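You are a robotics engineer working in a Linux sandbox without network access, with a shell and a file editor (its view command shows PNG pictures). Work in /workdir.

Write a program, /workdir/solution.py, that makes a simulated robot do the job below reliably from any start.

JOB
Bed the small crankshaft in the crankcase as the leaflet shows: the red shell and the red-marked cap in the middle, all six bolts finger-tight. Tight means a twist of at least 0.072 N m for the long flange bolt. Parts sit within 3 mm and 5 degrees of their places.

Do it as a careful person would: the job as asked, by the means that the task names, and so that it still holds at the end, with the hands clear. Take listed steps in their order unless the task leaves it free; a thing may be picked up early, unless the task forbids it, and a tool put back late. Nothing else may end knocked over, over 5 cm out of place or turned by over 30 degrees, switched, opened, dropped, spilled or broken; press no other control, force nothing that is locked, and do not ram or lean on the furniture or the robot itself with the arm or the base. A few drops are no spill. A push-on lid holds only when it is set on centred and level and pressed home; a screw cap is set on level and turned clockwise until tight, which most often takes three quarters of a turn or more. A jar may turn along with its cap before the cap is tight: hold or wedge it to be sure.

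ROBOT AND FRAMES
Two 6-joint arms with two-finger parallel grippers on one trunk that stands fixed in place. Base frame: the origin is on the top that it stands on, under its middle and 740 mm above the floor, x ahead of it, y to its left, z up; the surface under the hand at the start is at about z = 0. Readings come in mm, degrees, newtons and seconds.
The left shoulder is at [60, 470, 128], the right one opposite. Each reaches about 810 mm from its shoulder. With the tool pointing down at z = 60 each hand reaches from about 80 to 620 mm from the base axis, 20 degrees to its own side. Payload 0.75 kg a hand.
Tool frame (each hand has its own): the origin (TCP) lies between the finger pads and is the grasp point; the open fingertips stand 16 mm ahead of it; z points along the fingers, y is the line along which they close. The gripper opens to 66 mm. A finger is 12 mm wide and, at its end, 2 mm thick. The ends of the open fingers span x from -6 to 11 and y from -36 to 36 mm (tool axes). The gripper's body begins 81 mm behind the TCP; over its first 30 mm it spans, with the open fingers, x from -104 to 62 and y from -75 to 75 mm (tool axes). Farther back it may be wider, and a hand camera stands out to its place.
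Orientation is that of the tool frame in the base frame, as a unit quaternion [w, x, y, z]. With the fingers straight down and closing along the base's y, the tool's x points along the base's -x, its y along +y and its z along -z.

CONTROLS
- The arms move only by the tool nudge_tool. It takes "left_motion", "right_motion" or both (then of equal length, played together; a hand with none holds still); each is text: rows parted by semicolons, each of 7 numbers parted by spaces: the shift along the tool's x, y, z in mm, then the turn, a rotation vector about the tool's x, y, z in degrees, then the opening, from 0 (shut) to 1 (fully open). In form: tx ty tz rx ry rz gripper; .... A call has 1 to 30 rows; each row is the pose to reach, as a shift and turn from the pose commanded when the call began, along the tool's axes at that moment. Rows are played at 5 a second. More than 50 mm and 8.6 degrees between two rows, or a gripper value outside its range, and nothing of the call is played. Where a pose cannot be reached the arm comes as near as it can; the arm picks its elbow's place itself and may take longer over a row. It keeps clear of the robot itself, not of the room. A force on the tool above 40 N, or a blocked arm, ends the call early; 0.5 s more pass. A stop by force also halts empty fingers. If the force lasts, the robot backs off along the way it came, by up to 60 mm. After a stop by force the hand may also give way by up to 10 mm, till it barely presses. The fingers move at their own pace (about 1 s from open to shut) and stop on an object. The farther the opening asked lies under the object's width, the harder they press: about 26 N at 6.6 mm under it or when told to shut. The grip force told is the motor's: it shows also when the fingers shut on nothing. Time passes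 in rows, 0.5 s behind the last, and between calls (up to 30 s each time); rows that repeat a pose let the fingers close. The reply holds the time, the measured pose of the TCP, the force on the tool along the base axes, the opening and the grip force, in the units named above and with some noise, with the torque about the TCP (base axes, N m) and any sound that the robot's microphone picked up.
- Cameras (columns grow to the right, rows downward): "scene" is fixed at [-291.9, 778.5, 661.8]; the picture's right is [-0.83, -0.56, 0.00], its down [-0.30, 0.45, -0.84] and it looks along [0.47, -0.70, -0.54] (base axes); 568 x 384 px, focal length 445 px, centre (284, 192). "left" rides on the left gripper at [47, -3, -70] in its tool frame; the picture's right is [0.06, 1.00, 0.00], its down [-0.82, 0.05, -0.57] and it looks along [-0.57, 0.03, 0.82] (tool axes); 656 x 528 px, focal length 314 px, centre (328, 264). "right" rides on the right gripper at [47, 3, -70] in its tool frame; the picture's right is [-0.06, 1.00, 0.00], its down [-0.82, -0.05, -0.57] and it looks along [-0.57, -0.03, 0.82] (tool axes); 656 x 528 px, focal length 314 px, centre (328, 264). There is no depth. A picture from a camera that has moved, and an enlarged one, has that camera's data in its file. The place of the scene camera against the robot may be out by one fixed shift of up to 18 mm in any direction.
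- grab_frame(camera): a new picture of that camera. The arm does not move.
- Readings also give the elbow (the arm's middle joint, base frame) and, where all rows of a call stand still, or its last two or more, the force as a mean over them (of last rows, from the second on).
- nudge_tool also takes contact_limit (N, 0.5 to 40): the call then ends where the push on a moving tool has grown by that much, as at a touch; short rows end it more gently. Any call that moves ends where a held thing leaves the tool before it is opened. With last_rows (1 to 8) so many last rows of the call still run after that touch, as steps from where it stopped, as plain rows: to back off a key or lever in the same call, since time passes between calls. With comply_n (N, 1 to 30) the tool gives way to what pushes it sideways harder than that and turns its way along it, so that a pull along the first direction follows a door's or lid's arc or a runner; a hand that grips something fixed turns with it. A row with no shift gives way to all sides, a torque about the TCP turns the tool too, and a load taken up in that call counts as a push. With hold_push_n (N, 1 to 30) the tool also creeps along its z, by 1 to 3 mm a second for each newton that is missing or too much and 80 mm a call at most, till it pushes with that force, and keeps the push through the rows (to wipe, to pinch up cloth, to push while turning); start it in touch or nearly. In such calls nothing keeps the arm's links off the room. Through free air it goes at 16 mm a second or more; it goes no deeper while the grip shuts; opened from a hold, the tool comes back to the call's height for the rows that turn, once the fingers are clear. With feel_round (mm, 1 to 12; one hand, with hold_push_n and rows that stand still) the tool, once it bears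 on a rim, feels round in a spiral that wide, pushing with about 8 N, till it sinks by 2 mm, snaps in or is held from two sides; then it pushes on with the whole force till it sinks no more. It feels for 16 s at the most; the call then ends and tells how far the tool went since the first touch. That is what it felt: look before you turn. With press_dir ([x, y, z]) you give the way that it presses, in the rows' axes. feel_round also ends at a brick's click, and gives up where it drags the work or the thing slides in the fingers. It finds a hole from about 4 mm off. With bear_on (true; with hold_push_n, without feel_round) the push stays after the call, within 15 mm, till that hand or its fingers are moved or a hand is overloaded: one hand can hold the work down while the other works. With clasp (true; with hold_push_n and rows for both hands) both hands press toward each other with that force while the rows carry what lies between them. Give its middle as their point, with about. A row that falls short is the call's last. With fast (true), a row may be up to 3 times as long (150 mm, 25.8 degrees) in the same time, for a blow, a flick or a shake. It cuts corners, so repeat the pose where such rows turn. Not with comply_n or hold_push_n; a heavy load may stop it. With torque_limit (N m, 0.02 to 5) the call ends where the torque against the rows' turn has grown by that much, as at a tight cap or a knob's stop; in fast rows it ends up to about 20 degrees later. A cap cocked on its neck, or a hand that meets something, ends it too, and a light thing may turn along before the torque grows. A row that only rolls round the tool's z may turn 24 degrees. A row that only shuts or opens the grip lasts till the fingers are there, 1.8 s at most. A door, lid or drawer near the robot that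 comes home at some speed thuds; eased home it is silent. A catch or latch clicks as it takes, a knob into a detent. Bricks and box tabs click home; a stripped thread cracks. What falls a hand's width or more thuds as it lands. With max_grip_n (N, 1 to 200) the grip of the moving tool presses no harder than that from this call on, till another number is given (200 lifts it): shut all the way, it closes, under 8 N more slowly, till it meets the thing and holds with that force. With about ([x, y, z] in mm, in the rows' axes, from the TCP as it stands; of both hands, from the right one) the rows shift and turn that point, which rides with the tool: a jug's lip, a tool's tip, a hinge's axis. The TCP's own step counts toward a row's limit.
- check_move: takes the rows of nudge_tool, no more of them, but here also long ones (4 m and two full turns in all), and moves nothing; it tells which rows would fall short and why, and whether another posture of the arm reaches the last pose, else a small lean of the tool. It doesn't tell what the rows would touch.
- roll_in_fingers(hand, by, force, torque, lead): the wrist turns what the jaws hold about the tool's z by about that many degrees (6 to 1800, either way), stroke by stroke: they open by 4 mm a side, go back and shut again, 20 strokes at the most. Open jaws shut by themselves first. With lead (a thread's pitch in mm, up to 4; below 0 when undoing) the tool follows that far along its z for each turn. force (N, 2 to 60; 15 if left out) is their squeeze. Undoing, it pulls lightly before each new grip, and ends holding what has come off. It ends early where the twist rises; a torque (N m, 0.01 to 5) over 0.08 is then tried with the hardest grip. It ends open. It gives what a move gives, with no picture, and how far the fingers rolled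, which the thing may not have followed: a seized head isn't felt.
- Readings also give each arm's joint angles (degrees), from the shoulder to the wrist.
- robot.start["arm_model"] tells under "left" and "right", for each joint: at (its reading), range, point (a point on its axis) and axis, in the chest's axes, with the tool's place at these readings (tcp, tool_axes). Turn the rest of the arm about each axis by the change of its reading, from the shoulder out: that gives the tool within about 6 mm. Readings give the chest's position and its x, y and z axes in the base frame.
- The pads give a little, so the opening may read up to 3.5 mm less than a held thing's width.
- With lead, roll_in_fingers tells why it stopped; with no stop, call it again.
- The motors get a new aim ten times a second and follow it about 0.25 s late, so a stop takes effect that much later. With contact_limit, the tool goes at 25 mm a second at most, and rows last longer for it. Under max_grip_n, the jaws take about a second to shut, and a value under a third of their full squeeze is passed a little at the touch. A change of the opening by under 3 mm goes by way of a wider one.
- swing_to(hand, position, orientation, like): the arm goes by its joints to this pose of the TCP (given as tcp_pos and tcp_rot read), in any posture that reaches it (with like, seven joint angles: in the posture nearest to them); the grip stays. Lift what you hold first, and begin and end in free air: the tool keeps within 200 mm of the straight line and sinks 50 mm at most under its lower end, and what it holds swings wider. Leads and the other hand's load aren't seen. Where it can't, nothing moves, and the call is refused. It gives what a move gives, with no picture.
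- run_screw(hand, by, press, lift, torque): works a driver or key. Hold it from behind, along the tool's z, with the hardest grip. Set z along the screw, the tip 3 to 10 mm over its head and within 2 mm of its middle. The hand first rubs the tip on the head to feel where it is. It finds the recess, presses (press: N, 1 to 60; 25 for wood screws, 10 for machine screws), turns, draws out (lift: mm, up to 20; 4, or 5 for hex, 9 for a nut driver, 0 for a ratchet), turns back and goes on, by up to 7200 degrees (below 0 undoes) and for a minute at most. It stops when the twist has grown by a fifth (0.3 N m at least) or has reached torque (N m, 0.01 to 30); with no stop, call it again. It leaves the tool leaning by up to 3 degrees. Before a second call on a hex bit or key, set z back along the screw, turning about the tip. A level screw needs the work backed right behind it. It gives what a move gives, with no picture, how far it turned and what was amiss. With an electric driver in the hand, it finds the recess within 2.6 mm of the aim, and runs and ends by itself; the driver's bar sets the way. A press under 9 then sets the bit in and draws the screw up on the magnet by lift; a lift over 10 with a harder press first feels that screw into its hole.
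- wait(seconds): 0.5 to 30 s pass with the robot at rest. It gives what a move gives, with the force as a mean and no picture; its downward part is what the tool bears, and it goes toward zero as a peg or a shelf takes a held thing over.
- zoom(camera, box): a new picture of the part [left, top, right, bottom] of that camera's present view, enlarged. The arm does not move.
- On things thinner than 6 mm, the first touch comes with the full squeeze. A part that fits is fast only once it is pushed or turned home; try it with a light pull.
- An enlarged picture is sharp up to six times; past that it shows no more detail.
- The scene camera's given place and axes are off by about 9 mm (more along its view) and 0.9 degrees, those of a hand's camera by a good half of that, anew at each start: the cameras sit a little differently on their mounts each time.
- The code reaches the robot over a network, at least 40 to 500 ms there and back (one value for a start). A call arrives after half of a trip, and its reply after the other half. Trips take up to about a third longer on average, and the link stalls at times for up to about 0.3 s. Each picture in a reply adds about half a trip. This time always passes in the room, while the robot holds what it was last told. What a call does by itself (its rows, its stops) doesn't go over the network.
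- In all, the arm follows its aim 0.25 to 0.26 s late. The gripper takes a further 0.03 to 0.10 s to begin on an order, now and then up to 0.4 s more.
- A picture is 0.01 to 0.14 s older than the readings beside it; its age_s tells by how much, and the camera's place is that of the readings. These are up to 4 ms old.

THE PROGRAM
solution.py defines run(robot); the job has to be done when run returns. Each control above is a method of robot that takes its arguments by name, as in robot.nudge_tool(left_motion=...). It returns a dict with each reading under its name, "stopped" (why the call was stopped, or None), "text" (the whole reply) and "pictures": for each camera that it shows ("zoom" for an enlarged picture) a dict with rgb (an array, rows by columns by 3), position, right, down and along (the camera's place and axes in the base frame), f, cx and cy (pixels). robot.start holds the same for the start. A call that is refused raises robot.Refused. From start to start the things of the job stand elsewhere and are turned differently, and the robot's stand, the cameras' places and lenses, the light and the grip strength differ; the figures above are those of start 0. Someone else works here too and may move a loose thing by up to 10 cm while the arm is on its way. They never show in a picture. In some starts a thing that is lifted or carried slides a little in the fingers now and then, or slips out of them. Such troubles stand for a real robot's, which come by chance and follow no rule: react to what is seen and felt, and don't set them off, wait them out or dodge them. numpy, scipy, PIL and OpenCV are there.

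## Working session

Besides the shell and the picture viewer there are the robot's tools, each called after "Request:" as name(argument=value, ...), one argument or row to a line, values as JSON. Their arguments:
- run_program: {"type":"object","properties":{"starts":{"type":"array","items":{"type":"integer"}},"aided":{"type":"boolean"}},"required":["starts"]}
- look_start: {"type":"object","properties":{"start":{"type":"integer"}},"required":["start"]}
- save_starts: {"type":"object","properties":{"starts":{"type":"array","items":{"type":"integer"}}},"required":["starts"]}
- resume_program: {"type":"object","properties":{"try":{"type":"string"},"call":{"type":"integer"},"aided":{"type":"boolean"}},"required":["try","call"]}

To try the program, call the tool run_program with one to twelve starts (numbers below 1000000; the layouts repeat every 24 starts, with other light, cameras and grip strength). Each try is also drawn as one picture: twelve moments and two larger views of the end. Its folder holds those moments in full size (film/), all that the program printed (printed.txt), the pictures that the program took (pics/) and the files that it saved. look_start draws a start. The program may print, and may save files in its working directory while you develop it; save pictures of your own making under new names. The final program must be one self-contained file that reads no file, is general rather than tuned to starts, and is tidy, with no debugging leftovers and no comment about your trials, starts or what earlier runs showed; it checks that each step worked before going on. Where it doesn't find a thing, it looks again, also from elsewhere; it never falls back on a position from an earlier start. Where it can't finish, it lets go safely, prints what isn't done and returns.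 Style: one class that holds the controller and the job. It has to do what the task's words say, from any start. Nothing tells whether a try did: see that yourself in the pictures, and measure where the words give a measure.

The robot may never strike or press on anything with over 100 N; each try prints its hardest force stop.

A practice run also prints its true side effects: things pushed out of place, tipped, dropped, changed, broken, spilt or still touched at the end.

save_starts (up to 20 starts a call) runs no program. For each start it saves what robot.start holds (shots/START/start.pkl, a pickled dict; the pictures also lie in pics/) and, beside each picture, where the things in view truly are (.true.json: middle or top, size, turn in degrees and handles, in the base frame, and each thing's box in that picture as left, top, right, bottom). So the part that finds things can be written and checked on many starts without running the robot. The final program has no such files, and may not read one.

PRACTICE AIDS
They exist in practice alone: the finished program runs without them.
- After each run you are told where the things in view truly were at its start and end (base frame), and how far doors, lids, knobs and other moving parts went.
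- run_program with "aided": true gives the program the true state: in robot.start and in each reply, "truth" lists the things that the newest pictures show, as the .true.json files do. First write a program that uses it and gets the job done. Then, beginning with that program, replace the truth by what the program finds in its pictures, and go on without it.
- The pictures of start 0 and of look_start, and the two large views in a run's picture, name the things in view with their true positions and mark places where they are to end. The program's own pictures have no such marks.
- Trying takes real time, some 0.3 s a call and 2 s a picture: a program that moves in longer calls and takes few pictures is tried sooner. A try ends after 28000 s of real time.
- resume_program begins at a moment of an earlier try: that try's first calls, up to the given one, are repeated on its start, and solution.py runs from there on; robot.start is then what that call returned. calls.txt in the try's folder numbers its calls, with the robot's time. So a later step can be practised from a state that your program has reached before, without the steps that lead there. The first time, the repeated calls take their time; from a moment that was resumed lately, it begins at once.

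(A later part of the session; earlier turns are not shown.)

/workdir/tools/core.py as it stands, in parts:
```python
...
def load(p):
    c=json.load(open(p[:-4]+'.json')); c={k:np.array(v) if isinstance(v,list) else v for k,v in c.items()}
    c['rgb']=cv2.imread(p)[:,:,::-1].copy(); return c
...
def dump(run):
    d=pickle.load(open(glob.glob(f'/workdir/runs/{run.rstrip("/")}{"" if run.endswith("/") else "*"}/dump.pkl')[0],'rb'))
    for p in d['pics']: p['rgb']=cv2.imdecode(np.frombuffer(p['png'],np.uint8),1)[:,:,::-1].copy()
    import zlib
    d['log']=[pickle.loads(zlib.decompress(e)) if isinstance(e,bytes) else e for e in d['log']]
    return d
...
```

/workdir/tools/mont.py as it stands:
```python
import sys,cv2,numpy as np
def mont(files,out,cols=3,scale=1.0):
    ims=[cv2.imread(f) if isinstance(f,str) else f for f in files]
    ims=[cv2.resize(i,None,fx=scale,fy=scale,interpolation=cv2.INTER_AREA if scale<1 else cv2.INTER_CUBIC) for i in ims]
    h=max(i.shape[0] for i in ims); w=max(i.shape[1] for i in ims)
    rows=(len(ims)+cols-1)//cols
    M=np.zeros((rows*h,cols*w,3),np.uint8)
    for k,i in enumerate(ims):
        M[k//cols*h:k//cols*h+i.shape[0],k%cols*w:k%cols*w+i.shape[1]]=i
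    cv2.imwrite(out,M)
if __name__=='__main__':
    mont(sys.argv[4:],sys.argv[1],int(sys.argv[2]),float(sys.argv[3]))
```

```bash
cd /workdir; cat src/p6_control.py; cat src/dev_tail.py; cat tools/core.py
```

```text
class Assembler:
    """Drives both arms through the job. Poses are true ones, in the base frame, unless called read."""

    def __init__(self, robot):
        self.robot = robot
        self.reading = robot.start
        self.aim = {hand: self.read_pose(hand) for hand in HANDS}
        self.aim_known = {hand: False for hand in HANDS}
        self.opening = {hand: 1.0 for hand in HANDS}
        self.load = {hand: 0.0 for hand in HANDS}
        self.extra_push = {hand: np.zeros((2, 6)) for hand in HANDS}
        self.offsets = {hand: np.zeros(6) for hand in HANDS}
        self.read_mount = {hand: inv(self.read_pose(hand)) @ camera_reading(robot.start["pictures"][hand])
                           for hand in HANDS}
        self.finger_mount, self.mount = dict(self.read_mount), dict(self.read_mount)
        self.plain_view = {hand: robot.start["pictures"][hand] for hand in HANDS}
        self.free_twist = {hand: [0.11] for hand in HANDS}
        self.case = None
        self.case_views = []
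        self.things = []
        self.crankcase = None

    # ------------------------------------------------------------ readings

    def call(self, control, **arguments):
        reply = getattr(self.robot, control)(**arguments)
        if "left_tcp_pos" in reply:
            self.reading = reply
        return reply

    def read_pose(self, hand):
        w, x, y, z = self.reading[hand + "_tcp_rot"]
        return pose(self.reading[hand + "_tcp_pos"], Rotation.from_quat((x, y, z, w)).as_matrix())

    def read_joints(self, hand):
        """The joint readings, sharpened by the reading of the tool's pose."""
        joints = np.delete(self.reading[hand + "_joint angles"], 2) * JOINT_SIGNS[hand]
        weights = np.array((0.4, 0.4, 0.4, 0.6, 0.6, 0.6))
        jacobian = tool_jacobian(hand, joints) * weights[:, None]
        error = pose_error(self.read_pose(hand), tool_pose(hand, joints)) * weights
        return joints + np.linalg.solve(jacobian.T @ jacobian + np.eye(6), jacobian.T @ error)

    def tool(self, hand):
        return tool_pose(hand, self.read_joints(hand) + self.offsets[hand])

    def gap(self, hand):
        return self.reading[hand + "_finger_gap"]

    # ------------------------------------------------------------ motion

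    def play(self, hand, aims, **options):
        """Plays read poses as rows; tells whether all of them ran."""
        rows, last = [], self.aim[hand]
        for aim in aims:
            step = untwist(inv(last) @ aim)
            longest_turn = 8 if np.abs(step[:5]).max() > 1e-6 else 23
            count = int(max(np.linalg.norm(step[:3]) / 46, np.linalg.norm(step[3:]) / longest_turn)) + 1
            rows += [last @ twist(step * (index + 1) / count) for index in range(count)]
            last = aim
        while rows:
            steps = [untwist(inv(self.aim[hand]) @ row) for row in rows[:30]]
            count = next((index for index, step in enumerate(steps) if np.linalg.norm(step[3:]) > 156), len(steps))
            reply = self.call("nudge_tool", **{hand + "_motion": as_rows(steps[:count], self.opening[hand])}, **options)
            if reply["stopped"] or "out of reach" in reply["text"]:
                self.aim_known[hand] = False
                self.restore_aim(hand)
                return False
            self.aim[hand], rows = rows[count - 1], rows[count:]
        return True

    def aim_for(self, hand, joints, push=np.zeros(6)):
        """The read pose that holds the joints here, or pushes them (-1..1) just through their friction."""
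        sag, friction = sag_and_friction(hand, joints, self.load[hand])
        backward, forward = self.extra_push[hand]
        return tool_pose(hand, joints - sag + (forward - backward) / 2 + push * (friction + (forward + backward) / 2))

    def move(self, hand, target, pace=22.0, **options):
        """Takes the tool along a straight line, at about pace mm a row."""
        self.restore_aim(hand)
        start, here = self.tool(hand), self.read_joints(hand)
        there = joints_for(hand, target) - self.offsets[hand]
        count = int(max(np.linalg.norm(target[:3, 3] - start[:3, 3]) / pace, np.abs(there - here)[3:].max() / 6)) + 1
        path = [here]
        for share in np.arange(1, count + 1) / count:
            share -= 0.7 * np.sin(2 * np.pi * share) / (2 * np.pi)
            between = tool_pose(hand, here + share * (there - here) + self.offsets[hand])
            between[:3, 3] = start[:3, 3] + share * (target[:3, 3] - start[:3, 3])
            path.append(joints_for(hand, between) - self.offsets[hand])
        pushes = np.tanh(np.diff(path, axis=0) * count / 0.08)
        aims = [self.aim_for(hand, joints, push) for joints, push in zip(path[1:], pushes)]
        return self.play(hand, [self.aim_for(hand, here, pushes[0])] + aims + [aims[-1], self.aim_for(hand, there)],
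                         **options)

    def make_way(self, hand):
        other = HANDS[hand == "left"]
        if self.tool(other)[1, 3] * SIDE[other] < 270:
            self.park(other)

    def travel(self, hand, target):
        """Goes up, across and down to the target, with the other hand out of the way."""
        self.make_way(hand)
        here = self.tool(hand)
        stops = [target]
        if np.linalg.norm((target - here)[:2, 3]) > 8 or np.linalg.norm(pose_error(target, here)[3:]) > 15:
            stops[:0] = [at_height(stop, TRAVEL_HEIGHT) for stop in (here, target) if stop[2, 3] < TRAVEL_HEIGHT - 5]
        return all(self.move(hand, leaned(hand, stop)) for stop in stops)

    def park(self, hand):
        here = self.tool(hand)
        if here[2, 3] < TRAVEL_HEIGHT - 5:
            self.move(hand, leaned(hand, at_height(here, TRAVEL_HEIGHT)))
        self.move(hand, pointing_down((150, 300 * SIDE[hand], 240)))

    def clear(self, hand, target):
        """Whether the arm gets down to this pose without meeting the robot, by its readings and in truth."""
        if not within_reach(hand, target):
            return False
        self.make_way(hand)
        here, there = self.read_joints(hand), joints_for(hand, target)
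        path = [at_height(tool_pose(hand, here + share * (there - here)), 215) for share in (0.33, 0.67, 1)]
        rows = [np.zeros(6)]
        for stop in [leaned(hand, stop) for stop in path] + [target, tool_pose(hand, there - self.offsets[hand])]:
            row = untwist(inv(self.aim[hand]) @ stop)
            other_way = row[3:] - 360 * unit(row[3:])
            row[3:] = min(row[3:], other_way, key=lambda vector: np.linalg.norm(vector - rows[-1][3:]))
            rows.append(row)
        return "fall short" not in self.call("check_move", **{hand + "_motion": as_rows(rows[1:], 1)})["text"]

    def settle(self, hand, target, across=0.35, height=0.8, angle=0.5, tries=30):
        """Works the joints through their friction in short pulses until the tool rests at the target."""
        there = joints_for(hand, target) - self.offsets[hand]
        tolerance = np.r_[np.broadcast_to(across, 2), height, np.broadcast_to(angle, 3)]
        lever = np.abs(tool_jacobian(hand, there) / tolerance[:, None]).max(0)
        friction, learnt = sag_and_friction(hand, there, self.load[hand])[1], self.extra_push[hand]
        for _ in range(tries):
            if (np.abs(pose_error(target, self.tool(hand))) < tolerance).all():
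                return True
            here = self.read_joints(hand)
            push = np.where(np.abs(there - here) * lever > 0.4, np.sign(there - here), 0)
            goal = np.where(push, there, here)
            pulse = self.aim_for(hand, goal, push)
            if not self.play(hand, [pulse, pulse, self.aim_for(hand, goal)]):
                break
            reached = self.read_joints(hand)
            short = np.clip(0.5 * (goal - reached) * push, -0.8 * friction, 0.4 * friction)
            short += 0.12 * friction * ((reached - here) * push < 0.03)
            self.extra_push[hand] = np.clip(self.extra_push[hand] + short * np.stack([push < 0, push > 0]),
                                            -2 * friction, 2.5 * friction)
        self.extra_push[hand] = learnt
        return False

    def bear(self, hand, load):
        """Takes up a weight (N) where the tool stands; a negative one presses straight down."""
        here = self.read_joints(hand)
        aims = []
        for self.load[hand] in np.linspace(self.load[hand], load, 4)[1:]:
            aims.append(self.aim_for(hand, here))
        return self.play(hand, aims)

    def restore_aim(self, hand):
        """Rows count from the arm's aim, which a stop leaves unknown: sets one that holds the arm where it is."""
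        if not self.aim_known[hand]:
            joints = self.read_joints(hand)
            self.aim[hand] = tool_pose(hand, joints - sag_and_friction(hand, joints, self.load[hand])[0])
            x, y, z, w = Rotation.from_matrix(self.aim[hand][:3, :3]).as_quat().tolist()
            with contextlib.suppress(self.robot.Refused):
                self.call("swing_to", hand=hand, position=self.aim[hand][:3, 3].tolist(), orientation=[w, x, y, z],
                          like=list(self.reading[hand + "_joint angles"]))
                self.aim_known[hand] = True

    def set_fingers(self, hand, gap, **options):
        self.opening[hand] = float(np.clip(gap / FULL_GAP, 0, 1))
        self.play(hand, [self.aim[hand]] * 3, **options)

    # ------------------------------------------------------------ pictures

    def look(self, hand, points=None):
        """A picture from the resting hand, enlarged to hold the points; "camera" is its true pose."""
        self.call("wait", seconds=0.6)
        if points is None:
            picture = self.call("grab_frame", camera=hand)["pictures"][hand]
        else:
            plain = self.plain_view[hand]
            size = np.array(plain["rgb"].shape[1::-1], float)
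            pixels = np.clip(project(plain, apply(inv(self.tool(hand) @ self.mount[hand]), points)), 0, size)
            half = size / 2 * np.clip((np.ptp(pixels, axis=0) / size).max(), 0.25, 1)
            centre = np.clip((pixels.min(0) + pixels.max(0)) / 2, half, size - half)
            frame = [int(edge) for edge in (*(centre - half), *(centre + half))]
            picture = self.call("zoom", camera=hand, box=frame)["pictures"]["zoom"]
        picture = dict(picture, hand=hand, gap=self.gap(hand))
        picture["joints"] = joints_for(hand, camera_reading(picture) @ inv(self.read_mount[hand]))
        self.orient(picture)
        return picture

    def orient(self, picture):
        hand = picture["hand"]
        picture["tool"] = tool_pose(hand, picture["joints"] + self.offsets[hand])
        picture["camera"] = picture["tool"] @ self.mount[hand]
        picture["fingers"] = (finger_shape(picture["gap"])["hiders"], inv(self.mount[hand]))

    # ------------------------------------------------------------ calibration

    def find_fingers(self, hand):
        """Measures where the camera sits on the hand, from the fingers that it sees."""
        self.set_fingers(hand, 30)
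        picture = self.look(hand, apply(self.tool(hand), [(22, y, z) for y in (-38, 38) for z in (-25, 55)]))
        fingers, nominal = finger_shape(picture["gap"]), inv(self.read_mount[hand])
        fits = [fit_model([(picture, ())], fingers, nominal @ pose(start), (5, 5, 7, 0.3, 0.3, 0.3), 4.0, nominal)
                for start in itertools.product((-6, 0, 6), (-6, 0, 6), (-9, 0, 9))]
        place, share = max(fits, key=lambda fit: fit[1])[:2]
        self.set_fingers(hand, FULL_GAP)
        if share > 0.7:
            self.finger_mount[hand] = self.mount[hand] = inv(place)
        return share > 0.7

    def learn_offsets(self):
        """Solves for the crankcase's pose and the errors of joints and mounts that explain all views of it."""
        def unpack(unknown):
            errors = dict(zip(HANDS, unknown[4:].reshape(2, 12)))
            return (pose(unknown[:3], rot(Z * unknown[3])), {hand: errors[hand][:6] for hand in HANDS},
                    {hand: pose(FINGERTIP) @ twist(errors[hand][6:]) @ pose(-FINGERTIP) @ self.finger_mount[hand]
                     for hand in HANDS})

        def misfit(unknown):
            case, offsets, mount = unpack(unknown)
            errors = [untwist(inv(tool_pose(hand, joints + offsets[hand]) @ mount[hand] @ seen) @ case)
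                      / (0.6, 0.6, 0.7, 0.2, 0.25, 0.15) for hand, joints, seen in self.case_views]
            spread = (0.7, 0.7, 0.7, 4, 4, 4, 0.5, 0.1, 0.7, 0.5, 0.5, 0.2)
            return np.r_[np.ravel(errors), (unknown[4:].reshape(2, 12) / spread).ravel(),
                         (unknown[2] - CASE_HEIGHT) / 0.3]

        start = np.r_[self.case[:3, 3], heading(self.case[:3, 0]),
                      np.ravel([np.r_[self.offsets[hand], np.zeros(6)] for hand in HANDS])]
        self.case, self.offsets, self.mount = unpack(least_squares(misfit, start, loss="soft_l1", f_scale=2.0).x)

    def view_crankcase(self, hand, target):
        """Looks at the crankcase from this pose and learns from it; tells whether it was seen."""
        self.move(hand, target)
        known = any(view[0] == hand for view in self.case_views)
        corners = [(x, y, 0) for x in (-75, 75) for y in (-95, 95)]
        picture = self.look(hand, apply(self.case, corners) if known else None)
        fit = None
        if known:
            fit = fit_model([(picture, [picture["fingers"]])], CASE, inv(picture["camera"]) @ self.case,
                            (5, 5, 5, 2, 2, 2), 5.0)
        if fit is None or fit[1] < 0.6 or fit[2] < 200:
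            fit = find_crankcase(picture, picture["camera"], [picture["fingers"]])
        if fit is None:
            return False
        seen = fit[0]
        if (picture["camera"] @ seen)[:3, 0] @ (X if self.case is None else self.case[:3, 0]) < 0:
            seen = seen @ turn(z=180)
        if self.case is None:
            self.case = picture["camera"] @ seen
        self.case_views.append((hand, picture["joints"], seen))
        self.learn_offsets()
        return True

    def calibrate(self, hand):
        side = SIDE[hand]
        any(self.find_fingers(hand) for _ in range(3))
        stops = ((90, 150, 235, -30), (100, 100, 235, 0), (150, 200, 235, -70), (120, 60, 200, -20), (110, 150, 200, 0),
                 (150, 120, 200, -80))
        if not any(self.view_crankcase(hand, pointing_down((x, y * side, z), yaw * side)) for x, y, z, yaw in stops):
            raise RuntimeError("the crankcase was not found")
        for x, y, z, yaw in ((-25, 70, 110, -30), (0, 90, 100, -80), (-35, 20, 100, 0), (-30, -20, 70, 35),
                             (0, 10, 65, 0), (35, 70, 90, -120)):
            target = pointing_down(self.case[:3, 3] + (x, y * side, z), yaw * side)
            while np.linalg.norm(to_wrist(hand, target)) > LONGEST_REACH - 15:
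                target[1, 3] += 5 * side
            self.view_crankcase(hand, target)
        self.park(hand)


import json, resource, zlib, pickle, sys, time, traceback, copy, glob
RESUME=None
def f(v): return '['+' '.join(f'{x:.1f}' for x in np.ravel(v))+']'
class Dev(Assembler):
    def __init__(self, robot):
        self.n=0; self.pics=[]; self.log=[]; self.marks={}; self.lines=[]; self.seen={}; self.shot=0
        if RESUME:
            D=pickle.load(open(min(glob.glob(f'/workdir/runs/{RESUME[0]}*/dump.pkl'),key=len),'rb'))
            self.__dict__.update(D['marks'][RESUME[1]]); self.robot=robot; self.reading=robot.start
            assert self.n==RESUME[1]
            self.__dict__.setdefault('free_twist',{h:[.11] for h in HANDS})
            self.__dict__.setdefault('aim_known',{h:False for h in HANDS})
            for t in self.things:
                t.setdefault('missed',0)
                t.setdefault('holder',next((o for o in self.things if o['kind']==family(t['kind'])+' holder' and o is not t),None))
        else: super().__init__(robot)
    def note(self,*a,loud=False):
        l=f"{self.n} t{self.reading['t']:.0f} "+' '.join(str(round(x,2)) if isinstance(x,float) else str(x) for x in a); self.lines.append(l)
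        if loud: print(l)
    def call(self, control, **a):
        r=super().call(control,**a); self.n+=1
        self.log.append(zlib.compress(pickle.dumps((self.n,control,a,{k:(v[:700] if k=='text' else v) for k,v in r.items() if k!='pictures'}))))
        if r.get('pictures'): self.shot+=1
        if 'left_tcp_pos' in r:
            extra=' '.join(l for l in r['text'].split('\n') if not l.startswith(('t: ','left_','right_','chest','truth')) and 'joints allow' not in l and 'stops so far' not in l)
            if r.get('stopped') or extra: self.note('>>',extra.replace('stopped in ','')[:75],loud=not any(w in extra for w in ('thud','heard','sound')))
        return r
    def look(self, hand, points=None):
        p=super().look(hand,points); p['n']=self.n
        self.pics.append({**{k:v for k,v in p.items() if k!='rgb'},'png':cv2.imencode('.jpg',p['rgb'][:,:,::-1],[1,97])[1].tobytes()}); return p
    def settle(self,hand,target,*a,**k):
        n=self.n; r=super().settle(hand,target,*a,**k)
        self.note('  settle',r,self.n-n,f(pose_error(target,self.tool(hand))),'z',float(target[2,3])); return r
    def fit_standing(self,p,t,*a):
        r=super().fit_standing(p,t,*a); self.note(' standing',t['kind'],r[1],f(untwist(inv(t['place'])@r[0])),'at',f(r[0][:3,3]),loud=r[1]<.56); return r
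    def fit_held(self,p,t):
        r=super().fit_held(p,t); e=untwist(inv(t['held'])@r[0]); self.note(' held',t['kind'],r[1],f(e),loud=r[1]<.5 or abs(e).max()>3); return r
    def fit_case(self,p):
        r=super().fit_case(p); self.note(' case',f(untwist(inv(self.case)@r)),loud=r is self.case); return r
    def fit(self,*a):
        r=super().fit(*a); self.shares=getattr(self,'shares',[])[-40:]+[r[1]]; return r
    def inspect(self,h,t):
        self.shares=[]; r=super().inspect(h,t); self.note('INSPECT',t['kind'],f(t['slot'][:3,3]),max(self.shares[1:]+[0]),None if r is None else f(r),loud=r is None); return r
    def spot(self,p,t,*a):
        r=super().spot(p,t,*a)
        if r: self.note('spot',t['kind'],float(r),f(t['place'][:3,3]),round(heading(t['place'][:3,0])))
        return r
    def take(self,h,t):
        self.note('TAKE',h,t['kind'],f(t['place'][:3,3])); r=super().take(h,t); self.note('taken',t['kind'],r,self.gap(h),loud=not r); return r
    def slide(self,h,t,s):
        e=untwist(inv(t['place'])@s); r=super().slide(h,t,s); self.note('SLID',t['kind'],f(e),r,loud=True); return r
    def let_go(self,h,*a):
        self.note(' let go at',f(apply(inv(self.case)@self.tool(h),FINGERTIP)),'gap',self.gap(h),'F',self.reading[h+'_ft_force']); return super().let_go(h,*a)
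    def install(self,*a):
        self.mark('install '+a[0]); return super().install(*a)
    def tighten(self,b):
        self.mark('tighten'); r=super().tighten(b); self.note('TIGHT',r,loud=not r); return r
    def run_in(self,h,b,c):
        z=b['slot'][2,3]; r=super().run_in(h,b,c); self.note(' run in',r,round((z-b['slot'][2,3])*288),'free',float(np.median(self.free_twist[h])),'max',max(self.free_twist[h]),loud=not r or not 2100<(z-b['slot'][2,3])*288<2300); return r
    def resists(self,h,g):
        t=self.reading[h+'_wrist_torque'][2]; r=super().resists(h,g)
        if r or t>.19: self.note('  resists',r,t,g,self.gap(h))
        return r
    def level(self,h,t,r):
        self.note('LEVEL',t['kind'],float(r),loud=True); return super().level(h,t,r)
    def guesses(self,p,t):
        r=super().guesses(p,t); self.note(' guesses',[P.round().astype(int).tolist() for P in r[:4]]); return r
    def examine(self,t,P):
        r=super().examine(t,P); self.note(' examined',f(P),float(r[0]),*(() if r[1] is None else (f(r[1][:3,3]),'up',f(r[1][2,:3])))); return r
    def hunt(self,t):
        self.mark('hunt'); super().hunt(t); self.note('FOUND',t['kind'],f(t['place'][:3,3]),'up',f(t['place'][2,:3]),loud=True)
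    def regrasps(self,h,t,s):
        r=super().regrasps(h,t,s); self.note(' regrasps',len(r),'spot',f(s)); return r
    def transfer(self,h,t,g,goal,w):
        self.note('TRANSFER',h,'lean',round(angle_between((t['place']@g)[:3,2],-Z)),'to',f(goal[:3,3]),'up',f(goal[2,:3])); return super().transfer(h,t,g,goal,w)
    def grasp(self,h,t,*a):
        r=super().grasp(h,t,*a); self.note(' grasp',r,self.gap(h)); return r
    def drag(self,h,t):
        r=super().drag(h,t); self.note('DRAG',r,loud=True); return r
    def feel_for_hole(self,h,T):
        r=super().feel_for_hole(h,T); e=None if r is None else (r-T)[:3,3]; self.note(' hole',None if r is None else f(e),loud=r is None or abs(e).max()>0); return r
    def state(self):
        s={k:v for k,v in self.__dict__.items() if k not in('robot','pics','log','plain_view','reading','marks','lines','install')}
        s['plain_view']={h:{'f':p['f'],'cx':p['cx'],'cy':p['cy'],'rgb':np.zeros((*p['rgb'].shape[:2],0))} for h,p in self.plain_view.items()}
        return copy.deepcopy(s)
    def mark(self,label=''): self.marks[self.n]=self.state(); self.note('MARK',label); self.dump()
    def dump(self):
        pickle.dump(dict(pics=self.pics,log=self.log,state=self.state(),marks=self.marks),open('dump.pkl','wb'))
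        open('notes.txt','w').write('\n'.join(self.lines)+'\n')
def start_number(d):
    import os,re
    m=re.search(r'start(\d+)',os.getcwd())
    if m: return int(m.group(1))
    K=json.load(open('/workdir/tools/starts.json')); v=np.r_[d.robot.start['left_tcp_pos'],d.robot.start['right_tcp_pos'],d.robot.start['pictures']['scene']['position']]
    return int(min(K,key=lambda k:np.abs(np.array(K[k])-v).sum()))
np.set_printoptions(suppress=True,linewidth=200,precision=2)
def run(robot):
    d=Dev(robot); t=time.time()
    try: experiment(d)
    except Exception: print(' | '.join(l.strip()[-70:] for l in traceback.format_exc().split('\n') if l.strip() and 'File' not in l and '^' not in l)[-350:])
    print('real',round(time.time()-t),'cpu',round(time.process_time()),'MB',resource.getrusage(0).ru_maxrss//1024); d.dump()
import glob,json
exec(compile(''.join(open(_f).read() for _f in sorted(glob.glob('/workdir/src/p[1-9]_*.py'))),'src','exec'))
def load(p):
    c=json.load(open(p[:-4]+'.json')); c={k:np.array(v) if isinstance(v,list) else v for k,v in c.items()}
    c['rgb']=cv2.imread(p)[:,:,::-1].copy(); return c
def camT(c):
    u,_,v=np.linalg.svd(np.stack([c['right'],c['down'],c['along']],1)); return pose(c['position'],u@v)
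def overlay(c,items,others=(),scale=1):
    im=cv2.resize(c['rgb'][:,:,::-1],None,fx=scale,fy=scale,interpolation=cv2.INTER_CUBIC).copy()
    for m,M in items:
        e=visible_edges(c,m,M,others)
        if not len(e): continue
        sc=c['f']/np.median(apply(M,e[:,:3])[:,2])
        off,w,n,s=match_edges(c,e,M,max(2,.5*sc))
        for p,o,ww in zip(project(c,s),off,w):
            cv2.circle(im,tuple((((p+.5)*scale-.5)*16).astype(int)),int(16*1.1),(0,255,0) if ww>0 and abs(o)<.3*sc+.4 else (255,0,255),-1,cv2.LINE_AA,4)
    return im
from mont import mont
def dims(builder,par,free,views,reach=(1.5,1,.7,.5,.4),others=None,spread=[20]*6):
    """fit dimensions: views = [(pic,place)]; builder(**par) must keep the number of samples (uses nearest-sample mapping otherwise)"""
    par=dict(par); Ms=[v[1] for v in views]
    for r in reach:
      for it in range(2):
        m=builder(**par); Js=[];os_=[];ws=[]
        for k,(c,_) in enumerate(views):
            M=Ms[k]; e=visible_edges(c,m,M,others[k] if others else ()); sc=c['f']/np.median(apply(M,e[:,:3])[:,2])
            off,w,n,s=match_edges(c,e,M,max(2,r*sc)); J=np.zeros((len(e),len(free)+6*len(views)))
            J[:,len(free)+6*k:][:,:6]=edge_jacobian(c,e,M,n,s)
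            for i,f in enumerate(free):
                e2=visible_edges(c,builder(**{**par,f:par[f]+.002}),M)
                from scipy.spatial import cKDTree
                d,j=cKDTree(e2[:,:3]).query(e[:,:3])
                J[:,i]=np.where(d<.02,((project(c,apply(M,e2[j,:3]))-project(c,s))*n).sum(1)/.002,0)
            Js.append(J/sc);os_.append(off/sc);ws.append(w)
        J=np.vstack(Js);o=np.concatenate(os_);w=np.concatenate(ws);x=np.zeros(J.shape[1])
        for _ in range(5):
            W=w/(1+((o-J@x)/(.4*r))**2)**2
            x=np.linalg.solve(J.T@(J*W[:,None])+np.eye(len(x))*1e-3+np.diag([.05]*len(free)+[0]*6*len(views)),J.T@(W*o))
        for i,f in enumerate(free): par[f]+=x[i]
        Ms=[M@twist(x[len(free)+6*k:][:6]) for k,M in enumerate(Ms)]
    print({k:round(float(par[k]),2) for k in free},'inl',np.mean((abs(o-J@x)<.2)&(w>0)).round(2))
    return par,Ms
import pickle
np.set_printoptions(suppress=True,linewidth=200,precision=2)
def dump(run):
    d=pickle.load(open(glob.glob(f'/workdir/runs/{run.rstrip("/")}{"" if run.endswith("/") else "*"}/dump.pkl')[0],'rb'))
    for p in d['pics']: p['rgb']=cv2.imdecode(np.frombuffer(p['png'],np.uint8),1)[:,:,::-1].copy()
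    import zlib
    d['log']=[pickle.loads(zlib.decompress(e)) if isinstance(e,bytes) else e for e in d['log']]
    return d
def track(d,name,lo=0,hi=1e9):
    last={}
    for n,c,a,r in d['log']:
        if lo<=n<=hi:
            cur=sorted((tuple(int(v) for v in t['centre']),int(t['yaw']),int(t['tilt'])) for t in r.get('truth') or [] if name in t['name'])
            for e in cur:
                if e not in last: print(n,name,*e); last[e]=1
def show(d,ns,cols=3,w=460,out='/workdir/view/a.png',items=None):
    import os
    ims=[]
    for n in ns:
        p=min(d['pics'],key=lambda p:abs(p['n']-n)); im=overlay(p,[(m,inv(p['camera'])@P) for m,P in items[n]]) if items and n in items else p['rgb'][:,:,::-1].copy()
        im=cv2.resize(im,(w,int(w*im.shape[0]/im.shape[1])),interpolation=cv2.INTER_AREA); cv2.putText(im,str(p['n']),(5,20),0,.7,(0,255,255),2); ims.append(im)
    if os.path.exists(out): os.remove(out)
    mont(ims,out,cols)
```

```bash
cd /workdir; awk '$1>=660 && $1<=990' runs/044_start116/notes.txt | cut -c1-150 | grep -v "case \[" | head -130
```

```text
660 t1079   settle True 5 [0.1 0.3 -0.2 0.0 -0.1 0.1] z 160.05
661 t1081  hole [0.0 0.0 0.0]
663 t1085   settle True 1 [0.4 0.0 -0.7 -0.2 -0.1 0.1] z 133.05
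664 t1087  let go at [-29.8 0.0 39.4] gap 11.7 F [0.7, 3.9, 0.5]
670 t1095 INSPECT bolt [-26.5 0.0 36.0] 0.8 [0.4 0.8 -1.6 -0.0 -0.0 0.7]
670 t1095 TAKE left bolt [133.5 28.6 106.4]
678 t1111  standing bolt 0.91 [-0.1 -0.1 -0.0 0.0 0.0 -2.7] at [133.4 28.6 106.4]
680 t1114   settle True 0 [0.1 0.5 0.2 0.1 0.1 -0.1] z 142.4
683 t1119   settle True 2 [0.1 0.2 -0.4 0.1 0.1 -0.1] z 126.4
686 t1124 >> row 8 (left hand): the held thing left the tool; the commanded pose is now 
687 t1125  grasp False 0.2
687 t1125 taken bolt False 0.2
687 t1125  let go at [-28.3 -1.5 64.2] gap 0.2 F [-0.2, 1.9, -0.9]
691 t1132 MARK hunt
698 t1140  examined [133.8 26.7 82.0] 0.81 [132.3 28.7 108.1] up [-0.0 -0.0 1.0]
698 t1140 FOUND bolt [132.3 28.7 108.1] up [0.0 -0.0 1.0]
700 t1145 INSPECT bolt [-26.5 0.0 36.0] 0.6 [0.1 0.2 -0.1 0.0 -0.0 19.6]
700 t1145 TAKE left bolt [132.8 28.7 107.9]
706 t1153  standing bolt 0.93 [-0.0 0.1 -0.0 -0.0 0.0 -20.6] at [132.8 28.7 107.9]
713 t1164   settle True 5 [0.0 -0.1 -0.8 0.1 0.0 -0.3] z 143.86
717 t1170   settle True 3 [-0.1 -0.0 -0.2 -0.0 -0.0 -0.0] z 127.86
720 t1175 >> row 8 (left hand): the held thing left the tool; the commanded pose is now 
721 t1176  grasp False 0.0
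721 t1176 taken bolt False 0.0
721 t1176  let go at [-29.4 -1.5 64.3] gap 0.0 F [-0.9, 0.7, -0.9]
725 t1183 MARK hunt
732 t1191  examined [132.6 26.8 82.0] 0.82 [132.3 29.0 107.9] up [-0.0 -0.0 1.0]
732 t1191 FOUND bolt [132.3 29.0 107.9] up [0.0 0.0 1.0]
734 t1196 INSPECT bolt [-26.5 0.0 36.0] 0.59 [0.2 0.3 -0.2 0.0 -0.0 -1.3]
734 t1196 TAKE left bolt [132.9 28.8 107.8]
740 t1204  standing bolt 0.88 [-0.2 -0.1 -0.0 -0.0 0.0 0.0] at [132.8 28.7 107.8]
743 t1209   settle True 1 [0.0 0.6 0.1 0.2 0.0 0.1] z 143.77
753 t1223   settle True 9 [-0.4 0.1 0.0 0.1 0.0 0.1] z 127.77
756 t1228 >> row 8 (left hand): the held thing left the tool; the commanded pose is now 
757 t1228  grasp False 0.2
757 t1228 taken bolt False 0.2
757 t1228  let go at [-29.4 -1.3 66.1] gap 0.2 F [-0.4, -0.9, -1.0]
761 t1235 MARK hunt
768 t1244  examined [132.2 26.9 82.0] 0.82 [132.3 28.9 108.0] up [-0.0 -0.0 1.0]
768 t1244 FOUND bolt [132.3 28.9 108.0] up [0.0 -0.0 1.0]
770 t1249 INSPECT bolt [-26.5 0.0 36.0] 0.6 [-0.2 -0.1 2.1 0.0 0.0 -2.2]
770 t1249 TAKE left bolt [132.5 28.4 110.1]
776 t1256  standing bolt 0.79 [-0.5 0.1 -0.0 -0.0 -0.0 0.6] at [132.1 28.5 110.1]
778 t1260   settle True 0 [0.0 0.3 -0.8 0.0 -0.0 -0.1] z 146.05
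781 t1265   settle True 2 [-0.1 0.3 0.4 -0.2 -0.0 -0.1] z 130.05
784 t1270 >> row 7 (left hand): the held thing left the tool; the commanded pose is now 
785 t1271  grasp False 0.0
785 t1271 taken bolt False 0.0
785 t1271  let go at [-29.6 -1.3 64.0] gap 0.0 F [-0.2, 1.0, -0.8]
789 t1278 MARK hunt
796 t1286  examined [132.3 26.8 82.0] 0.78 [132.1 28.7 108.1] up [-0.0 -0.0 1.0]
796 t1286 FOUND bolt [132.1 28.7 108.1] up [0.0 0.0 1.0]
798 t1291 INSPECT bolt [-26.5 0.0 36.0] 0.62 [0.2 0.1 -0.2 0.0 -0.0 18.8]
798 t1291 TAKE left bolt [132.9 28.6 107.8]
804 t1299  standing bolt 0.93 [-0.0 0.1 0.0 -0.0 0.0 -20.1] at [132.9 28.7 107.8]
807 t1305   settle True 1 [0.3 0.2 1.0 0.1 0.0 0.0] z 143.83
808 t1307   settle True 0 [0.2 0.4 0.0 0.0 -0.0 -0.0] z 127.83
811 t1312 >> row 8 (left hand): the held thing left the tool; the commanded pose is now 
812 t1313  grasp False 0.1
812 t1313 taken bolt False 0.1
812 t1313  let go at [-28.6 -1.6 66.7] gap 0.1 F [0.5, -0.9, -0.4]
816 t1320 MARK hunt
823 t1329  examined [133.6 26.6 82.0] 0.8 [132.2 29.0 108.0] up [0.0 -0.0 1.0]
823 t1329 FOUND bolt [132.2 29.0 108.0] up [0.0 0.0 1.0]
825 t1334 INSPECT bolt [-26.5 0.0 36.0] 0.61 [0.1 0.2 -0.2 -0.0 -0.0 -0.5]
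825 t1334 TAKE left bolt [132.8 28.7 107.8]
831 t1341  standing bolt 0.91 [0.2 -0.0 -0.0 0.0 0.0 -0.8] at [133.0 28.7 107.8]
836 t1349   settle True 3 [0.1 -0.5 -0.0 -0.2 -0.0 0.1] z 143.81
838 t1353   settle True 1 [-0.2 0.4 0.2 0.1 0.0 0.0] z 127.81
841 t1358 >> row 8 (left hand): the held thing left the tool; the commanded pose is now 
842 t1358  grasp False 0.0
842 t1358 taken bolt False 0.0
842 t1358  let go at [-28.5 -1.0 64.9] gap 0.0 F [-0.4, 7.2, -2.9]
846 t1365 MARK hunt
853 t1374  examined [133.4 27.4 82.0] 0.8 [132.3 28.7 108.2] up [-0.0 -0.0 1.0]
853 t1374 FOUND bolt [132.3 28.7 108.2] up [0.0 -0.0 1.0]
855 t1378 INSPECT bolt [-26.5 0.0 36.0] 0.59 [-0.2 -0.1 2.1 0.0 0.0 -0.2]
855 t1378 TAKE left bolt [132.5 28.4 110.1]
861 t1386  standing bolt 0.87 [-0.5 0.2 -0.0 -0.0 -0.0 -0.4] at [132.0 28.7 110.1]
863 t1390   settle True 0 [-0.4 0.1 0.1 0.1 0.0 -0.1] z 146.11
875 t1407   settle True 11 [0.4 -0.2 -0.3 -0.1 0.0 -0.0] z 130.11
878 t1412 >> row 7 (left hand): the held thing left the tool; the commanded pose is now 
879 t1412  grasp False 0.0
879 t1412 taken bolt False 0.0
879 t1412  let go at [-29.4 -2.9 62.6] gap 0.0 F [0.1, -2.4, -0.6]
883 t1419 MARK hunt
890 t1428  examined [133.1 25.3 82.0] 0.83 [132.3 29.0 108.1] up [0.0 -0.0 1.0]
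890 t1428 FOUND bolt [132.3 29.0 108.1] up [0.0 -0.0 1.0]
892 t1432 INSPECT bolt [-26.5 0.0 36.0] 0.63 [-0.2 0.2 2.1 -0.0 -0.0 1.7]
892 t1432 TAKE left bolt [132.5 28.6 110.1]
898 t1440  standing bolt 0.85 [-0.7 0.2 -0.0 0.0 -0.0 -1.5] at [131.8 28.8 110.1]
901 t1446   settle True 1 [0.1 0.4 -0.7 0.3 -0.2 -0.3] z 146.08
911 t1460   settle True 9 [-0.2 -0.1 -0.4 0.1 0.0 0.0] z 130.08
914 t1464 >> row 7 (left hand): the held thing left the tool; the commanded pose is now 
915 t1465  grasp False 0.1
915 t1465 taken bolt False 0.1
915 t1465  let go at [-30.3 -1.1 64.4] gap 0.1 F [-0.5, 2.9, -3.3]
919 t1472 MARK hunt
926 t1480  examined [131.6 27.0 82.0] 0.82 [132.3 28.9 107.8] up [-0.0 -0.0 1.0]
926 t1480 FOUND bolt [132.3 28.9 107.8] up [0.0 -0.0 1.0]
928 t1485 INSPECT bolt [-26.5 0.0 36.0] 0.61 [0.2 0.0 -0.2 0.0 -0.0 -0.3]
928 t1485 TAKE left bolt [132.9 28.5 107.8]
934 t1493  standing bolt 0.89 [-0.0 0.1 -0.0 -0.0 0.0 0.3] at [132.9 28.6 107.8]
937 t1498   settle True 1 [0.3 -0.4 0.2 -0.1 0.0 -0.1] z 143.82
951 t1517   settle True 13 [-0.1 -0.0 -0.1 -0.1 0.0 0.1] z 127.82
954 t1523  grasp True 11.5
954 t1523 taken bolt True 11.5
958 t1529  held bolt 0.68 [-0.0 0.1 -0.0 0.0 0.3 0.0]
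965 t1540   settle True 2 [-0.0 -0.3 0.8 0.1 0.0 -0.1] z 162.13
966 t1542  hole [0.0 0.0 0.0]
970 t1548   settle True 3 [0.1 -0.2 0.6 -0.1 -0.0 -0.0] z 135.13
971 t1550  let go at [24.4 65.5 40.4] gap 11.5 F [1.7, -2.4, -0.1]
977 t1558 INSPECT bolt [26.5 66.0 36.0] 0.8 [-0.6 -0.1 1.5 -0.0 0.0 0.1]
977 t1558 MARK install bolt
977 t1558 TAKE right bolt [90.5 -286.7 44.4]
983 t1569  standing bolt holder 0.79 [0.2 -0.5 0.4 -0.1 0.0 -0.0] at [48.9 -257.2 0.7]
987 t1573  standing bolt 0.8 [-0.0 0.3 -0.0 0.0 -0.0 1.1] at [90.7 -286.7 44.4]
989 t1577   settle True 0 [0.5 0.0 0.4 -0.0 -0.3 0.1] z 80.35
```

```bash
cd /workdir; python3 tools/final.py 044_start1 2>&1 | tail -20; cat tools/final.py
```

```text
Traceback (most recent call last):
  File "/workdir/tools/final.py", line 4, in <module>
    d=pickle.load(open(f'/workdir/runs/{run}/dump.pkl','rb'))
                  ~~~~^^^^^^^^^^^^^^^^^^^^^^^^^^^^^^^^^^^^^^
FileNotFoundError: [Errno 2] No such file or directory: '/workdir/runs/044_start1/dump.pkl'
import sys; sys.path.insert(0,'/workdir/tools')
import pickle,zlib
for run in sys.argv[1:]:
    d=pickle.load(open(f'/workdir/runs/{run}/dump.pkl','rb'))
    log=[pickle.loads(zlib.decompress(e)) for e in d['log']]
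    last={}; crank=[]
    for n,c,a,r in log:
        for t in r.get('truth') or []:
            if 'shell' in t['name'] and 'holder' not in t['name'] and abs(t['centre'][2]-63)<4 and abs(t['centre'][0]-150)<40: last[(t['name'][:3],round(t['centre'][1]/33))]=(n,t['centre'],t['tilt'])
            if t['name']=='small crankshaft' and abs(t['centre'][2]-72)<2 and (not crank or crank[-1][1]!=t['tilt']): crank.append((n,t['tilt']))
    print(run,'crank',' '.join(f'{n}:{v:.0f}' for n,v in crank),'| shells',' '.join(f"{k[0]}@{v[0]}:{v[2]:.0f}" for k,v in last.items()))
```

```bash
cd /workdir; cat > /tmp/q.py <<'E'
import sys; sys.path.insert(0,'tools')
from core import *
d=dump('044_start116/')
def pr(lo,hi):
    for n,c,a,r in d['log']:
        if lo<=n<=hi and 'left_tcp_pos' in r:
            b=[(t['centre'],t['yaw'],t['tilt']) for t in r.get('truth') or [] if 'bolt' in t['name'] and 'holder' not in t['name'] and abs(t['centre'][0]-130)<15 and abs(t['centre'][1]-29)<15]
            print(n,c,len(a.get('left_motion','').split(';')),r['t'],r['left_tcp_pos'],r['left_ft_force'],r['left_wrist_torque'],r['left_finger_gap'],b)
            if r.get('stopped'): print('    ',r['stopped'], '|', [l for l in r['text'].split('\n') if not l.startswith(('t: ','left_','right_','chest','truth'))][:3])
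pr(682,688); print(); pr(950,956)
E
python3 /tmp/q.py; python3 tools/final.py 044_start110 044_start111 044_start112 044_start113 044_start114 044_start115 044_start116 044_start117 044_start118 044_start119
```

```text
682 nudge_tool 3 1117.8 [132.3, 24.6, 125.6] [1.0, -0.2, -0.1] [0.04, 0.03, -0.03] 22.6 [([133.0, 30.0, 93.0], -150.0, 0)]
683 nudge_tool 3 1119.1 [132.2, 25.0, 125.6] [-0.7, -0.9, -0.4] [-0.07, -0.04, -0.03] 22.6 [([133.0, 30.0, 93.0], -150.0, 0)]
684 nudge_tool 3 1121.0 [132.0, 25.1, 125.6] [0.3, 3.5, -0.3] [-0.12, -0.03, 0.0] 11.9 [([133.0, 30.0, 93.0], -151.0, 0)]
685 nudge_tool 3 1122.3 [132.0, 25.1, 125.6] [0.0, 3.7, 0.0] [-0.1, -0.03, -0.03] 11.9 [([133.0, 30.0, 93.0], -151.0, 0)]
686 nudge_tool 12 1124.5 [132.7, 23.3, 151.2] [1.4, -5.0, 2.5] [0.1, 0.01, 0.01] 0.2 [([133.0, 30.0, 93.0], -151.0, 0)]
     stopped in row 8 (left hand): the held thing left the tool; the commanded pose is now the measured one | ["left joints allow a turn about the tool's z of: [250.0, -90.0]"]
687 swing_to 1 1125.4 [132.7, 23.6, 151.0] [-0.2, 1.9, -0.9] [-0.05, -0.04, 0.0] 0.2 [([133.0, 30.0, 93.0], -151.0, 0)]
688 nudge_tool 3 1126.7 [132.7, 23.7, 151.1] [0.7, -2.4, 0.0] [0.0, -0.04, 0.01] 0.2 [([133.0, 30.0, 93.0], -151.0, 0)]

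950 nudge_tool 3 1515.8 [131.9, 25.6, 126.7] [0.1, 1.7, -0.2] [0.08, -0.01, -0.02] 22.9 [([133.0, 30.0, 93.0], -150.0, 0)]
951 nudge_tool 3 1517.1 [131.9, 25.2, 126.7] [-1.0, 5.8, -1.7] [-0.09, -0.05, 0.01] 22.9 [([133.0, 30.0, 93.0], -150.0, 0)]
952 nudge_tool 3 1518.7 [131.9, 25.2, 126.9] [-1.3, 7.1, -0.1] [-0.06, -0.04, 0.04] 11.5 [([133.0, 30.0, 93.0], -150.0, 0)]
953 nudge_tool 3 1520.0 [131.9, 25.1, 127.1] [-0.9, 5.7, -0.4] [-0.11, -0.03, 0.02] 11.5 [([133.0, 30.0, 93.0], -150.0, 0)]
954 nudge_tool 12 1523.1 [131.7, 24.8, 168.3] [-1.0, 0.2, -1.3] [-0.03, 0.0, 0.03] 11.5 [([133.0, 30.0, 134.0], -150.0, 0)]
955 nudge_tool 5 1524.9 [131.8, 24.7, 189.4] [-0.2, 3.0, -2.4] [-0.08, -0.01, -0.03] 11.5 [([133.0, 30.0, 155.0], -150.0, 0)]
956 nudge_tool 12 1528.0 [133.5, 216.4, 190.6] [-0.3, 1.0, -1.0] [-0.04, -0.06, -0.02] 11.5 []
044_start110 crank 304:21 417:1 637:2 726:3 792:4 800:3 802:4 1331:5 1403:6 1807:5 1808:3 1810:4 1818:3 1819:4 | shells red@1844:0 cop@199:1 cop@1844:0 cop@1844:0
044_start111 crank 304:0 388:1 389:2 545:3 550:2 555:3 1573:2 1575:0 | shells red@1587:0 cop@1587:0 cop@1587:0
044_start112 crank 274:0 440:1 443:0 446:1 | shells red@1360:0 cop@138:1 cop@839:0 cop@1360:0
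044_start113 crank 269:0 307:1 | shells red@1271:0 cop@1271:0 cop@1271:0
044_start114 crank 294:0 436:1 487:0 566:1 | shells red@1508:0 cop@1508:0 cop@1508:0
044_start115 crank 349:0 | shells red@1857:0 cop@216:1 cop@1857:0 cop@256:0 cop@1857:0
044_start116 crank 291:0 472:1 578:0 584:1 | shells red@1901:0 cop@1901:0 cop@1901:0
044_start117 crank 282:0 | shells red@1484:0 cop@1484:0 cop@1484:0
044_start118 crank 264:0 345:1 369:2 376:3 398:2 399:3 456:2 489:3 526:2 527:3 614:4 628:3 632:1 676:2 677:1 679:2 | shells red@1723:0 cop@1723:0 cop@1723:0
044_start119 crank 391:0 591:1 595:0 886:1 | shells red@1541:0 cop@1541:0 cop@1541:0
```

```bash
cd /workdir; sed -n '/^HANDLING/,/^}/p' src/p*.py | head -30; grep -n "BOLT_\|def bolt" src/p[1-5]*.py | head -20; cat > /tmp/q.py <<'E'
import sys; sys.path.insert(0,'tools')
from core import *
import zlib,re
for run in sorted(glob.glob('runs/04[04]_start*')):
    notes=open(run+'/notes.txt').read().split('\n')
    d=pickle.load(open(run+'/dump.pkl','rb')); log={}
    for e in d['log']:
        e=pickle.loads(zlib.decompress(e)); log[e[0]]=e
    out=[]; hand=None
    for l in notes:
        m=re.search(r'TAKE (\w+) (\w[\w ]*) \[(.*)\]',l)
        if m: hand,kind,pos=m.group(1),m.group(2),[float(v) for v in m.group(3).split()]
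        m=re.match(r'(\d+) t\d+  grasp (\w+)',l)
        if m and kind=='bolt' and pos[2]>90:
            n=int(m.group(1))
            k=max(i for i in range(n-6,n) if log[i][3].get(hand+'_finger_gap',0)>20)+1
            r=log[k][3]; r2=log[k+1][3]
            out.append(f"{'ok' if m.group(2)=='True' else 'FAIL'}:{r[hand+'_finger_gap']}")
    if out: print(run[5:],hand,' '.join(out))
E
python3 /tmp/q.py
```

```text
HANDLING = {kind: dict(zip(("tips", "width", "weight", "period", "room", "hover"), row)) for kind, *row in (
    ("red shell", (0, 0, -19), 21.0, 0.0, 180, 14, 28),
    ("copper shell", (0, 0, -19), 16.8, 0.0, 180, 14, 28),
    ("crankshaft", (0, 0, 10), 41.0, 13.0, 360, 12, 45),
    ("wide cap", (0, 0, 23.5), 21.4, 2.2, 180, 6, 38),
    ("narrow cap", (0, 0, 23.5), 17.2, 1.8, 180, 6, 38),
    ("bolt", (-2.8, 0, 4), 12.0, 0.0, 60, 11, 39))}
BOLT_PROUD = 8.0
BOLT_PITCH = 1.25
SEATS = {"shell": [shift(y=y) for y in SADDLES], "crankshaft": [np.eye(4)], "cap": [shift(y=y) for y in SADDLES],
         "bolt": [shift(x, y, CAP_HEIGHT + BOLT_PROUD) for x in (-BOLT_X, BOLT_X) for y in SADDLES]}

# The directions that can point up when a part has fallen, each with the turn after which it looks the same.
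LYING = X + 0.11 * Z
WAYS_UP = {"cap": ((Z, 180), (Y, 360), (-Z, 180), (X, 360)), "shell": ((Z, 180), (-Z, 180), (Y, 360)),
           "bolt": ((LYING, 360), (-Z, 10)), "crankshaft": ((Z, 360),)}

# What the hand must keep out of, beside the solids of the models.
BULK = {"crankcase": [box((-61, 61), (-88, 88), (-72, 0)), box((-80, 80), (-113, 113), (-72, -64))],
        "shell holder": [box((-26, 26), (-72, 72), (0, 7))],
        "crankshaft holder": [box((-36, 36), (-85, 85), (0, 7))]}
HAND_OUTLINE = np.array([(x, y, z) for x in (-35, 35) for y in (-75, -25, 25, 75) for z in (-81, -130)]
                        + [(-104, 0, -81), (-70, 0, -81), (68, 0, -70), (0, -40, -200), (0, 40, -200)])
MAST_FOOT = [rod(0 * Z, 60 * Z, 58)]


def regrips(kind):
    """For each way up of a fallen part: where the fingers take it, the axis along which they close, its width
    there and the way up in which they put it down. All is in the part's frame."""
    width = HANDLING[kind]["width"]
src/p3_models.py:8:BOLT_X = 26.5
src/p3_models.py:9:CASE_HOLES = np.array([(x, y, 0) for y in SADDLES for x in (-BOLT_X, BOLT_X)]
src/p3_models.py:93:        edges += [arc((s * BOLT_X, 0, 28), 5, step=0.9), arc((s * BOLT_X, 0, 27.5), 4.5, cue=DARK, step=0.9),
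src/p3_models.py:107:def bolt_shape():
src/p3_models.py:180:                      arc((s * BOLT_X, 0, 0), 4.5, X, t * Y, (0, 180), -Z, DARK)]
src/p3_models.py:215:BOLT_PROUD = 8.0
src/p3_models.py:216:BOLT_PITCH = 1.25
src/p3_models.py:218:         "bolt": [shift(x, y, CAP_HEIGHT + BOLT_PROUD) for x in (-BOLT_X, BOLT_X) for y in SADDLES]}
src/p4_search.py:56:        size = np.linalg.norm(a - b) / (2 * BOLT_X)
040_start13 right ok:11.9 ok:11.8 ok:12.0 ok:11.9
040_start14 right FAIL:11.9 ok:11.7 ok:11.9
040_start3 right ok:12.0 ok:12.0 ok:12.0 FAIL:12.1 ok:12.1
040_start37 right ok:11.7 ok:12.1 ok:12.1 ok:12.1
040_start43 right ok:11.9 ok:11.7 ok:12.1 ok:12.0
044_start110 right ok:11.8 ok:12.0
044_start115 right FAIL:12.0 ok:11.9 FAIL:12.1 FAIL:12.1 ok:11.9 ok:12.0 ok:11.7
044_start116 right FAIL:11.9 FAIL:11.8 FAIL:11.9 FAIL:12.2 FAIL:11.8 FAIL:11.7 FAIL:11.8 FAIL:11.8 ok:11.5 ok:11.8
044_start118 right ok:11.8 ok:11.7 ok:11.9 ok:11.8
```

```bash
cd /workdir; cat > /tmp/q.py <<'E'
import sys; sys.path.insert(0,'tools')
from core import *
import zlib,re
for run in sorted(glob.glob('runs/04[04]_start*')):
    notes=open(run+'/notes.txt').read().split('\n')
    d=pickle.load(open(run+'/dump.pkl','rb')); log={}
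    for e in d['log']:
        e=pickle.loads(zlib.decompress(e)); log[e[0]]=e
    out=[]; hand=None; lg=None
    for l in notes:
        m=re.match(r'(\d+) t\d+  let go at \[(.*?)\] gap (\S+)',l)
        if m and float(m.group(3))>5: lg=int(m.group(1))
        m=re.search(r'TAKE (\w+) (\w[\w ]*) \[(.*)\]',l)
        if m: hand,kind,pos=m.group(1),m.group(2),[float(v) for v in m.group(3).split()]
        m=re.match(r'(\d+) t\d+  grasp (\w+)',l)
        if m and kind=='bolt' and pos[2]>90:
            n=int(m.group(1))
            k=max(i for i in range(n-6,n) if log[i][3].get(hand+'_finger_gap',0)>20)+1
            def yaw(i):
                b=[t for t in log[i][3].get('truth') or [] if 'bolt' in t['name'] and 'holder' not in t['name'] and np.hypot(t['centre'][0]-pos[0],t['centre'][1]-pos[1])<6]
                return f"{b[0]['yaw']:.0f}" if b else '?'
            out.append(f"{'ok' if m.group(2)=='True' else 'FAIL'}:{yaw(lg-1)},{yaw(lg)},{yaw(lg+2)}>{yaw(k-1)},{yaw(k)},{yaw(k+1)}")
    if out: print(run[5:],' '.join(out))
E
python3 /tmp/q.py; grep MARK runs/044_start116/notes.txt | head -20; cat exp.py; grep -n "^FINGERTIP\|^def gripping" -A4 src/p5_arm.py src/p3_models.py src/p1_geometry.py | head -30
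```

```text
040_start13 ok:-90,-90,-90>-90,-91,-91 ok:-91,-91,-90>-90,-91,-91 ok:-91,-91,-91>-91,-91,-91 ok:-90,-90,-90>-90,-90,-90
040_start14 FAIL:-91,-90,-90>-90,-92,-92 ok:-91,-90,-90>-93,-88,-88 ok:-90,-90,-90>-90,-90,-90
040_start3 ok:-91,-91,-90>-90,-87,-87 ok:-90,-90,-90>-90,-90,-90 ok:-90,-90,-90>-90,-88,-88 FAIL:-90,-90,-90>-90,-92,-92 ok:-90,-90,-90>-93,-91,-91
040_start37 ok:-90,-90,-90>-90,-90,-90 ok:-91,-91,-91>-91,-91,-91 ok:-90,-90,-90>-90,-90,-90 ok:-91,-90,-90>-90,-90,-90
040_start43 ok:?,-151,?>?,?,? ok:?,?,?>?,?,? ok:-150,-150,-150>-150,-151,-151 ok:?,?,?>?,-150,-150
044_start110 ok:-91,-91,-90>-90,-90,-90 ok:-90,-90,-90>-90,-90,-90
044_start115 FAIL:-149,-149,-150>-150,-152,-152 ok:-149,-149,-150>-153,-152,-152 FAIL:-151,-151,-151>-151,-153,-153 FAIL:-151,-151,-151>-153,-153,-153 ok:-151,-151,-151>-153,-150,-150 ok:-150,-150,-150>-150,-148,-148 ok:-150,-150,-150>-150,-150,-150
044_start116 FAIL:-149,-149,-150>-150,-151,-151 FAIL:-149,-149,-150>-151,-151,-151 FAIL:-149,-149,-150>-151,-151,-151 FAIL:-149,-149,-150>-151,-151,-151 FAIL:-149,-149,-150>-151,-151,-151 FAIL:-149,-149,-150>-151,-151,-151 FAIL:-149,-149,-150>-151,-151,-151 FAIL:-149,-149,-150>-151,-151,-151 ok:-149,-149,-150>-150,-150,-150 ok:-91,-91,-91>-91,-92,-92
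044_start118 ok:-89,-89,-89>-89,-87,-87 ok:-89,-89,-89>-89,-89,-89 ok:-91,-91,-91>-91,-88,-88 ok:-89,-89,-89>-89,-92,-92
85 t198 MARK install red shell
123 t257 MARK install copper shell
194 t368 MARK install copper shell
254 t462 MARK install crankshaft
307 t544 MARK install narrow cap
489 t814 MARK install narrow cap
543 t897 MARK install wide cap
609 t1000 MARK install bolt
691 t1132 MARK hunt
725 t1183 MARK hunt
761 t1235 MARK hunt
789 t1278 MARK hunt
816 t1320 MARK hunt
846 t1365 MARK hunt
883 t1419 MARK hunt
919 t1472 MARK hunt
977 t1558 MARK install bolt
1084 t1724 MARK install bolt
1150 t1821 MARK install bolt
1215 t1916 MARK install bolt
def experiment(d):
    d.work()
src/p5_arm.py:15:FINGERTIP = np.array((2.8, 0.0, 16.0))
src/p5_arm.py-16-
src/p5_arm.py-17-
src/p5_arm.py-18-def joint_frames(hand, joints):
src/p5_arm.py-19-    frames = [pose(SHOULDER[hand])]
--
src/p5_arm.py:72:def gripping(tips, yaw=0.0):
src/p5_arm.py-73-    """The tool's pose, pointing down, with its fingertips at this point."""
src/p5_arm.py-74-    return pointing_down(tips, yaw) @ pose(-FINGERTIP)
src/p5_arm.py-75-
src/p5_arm.py-76-
```

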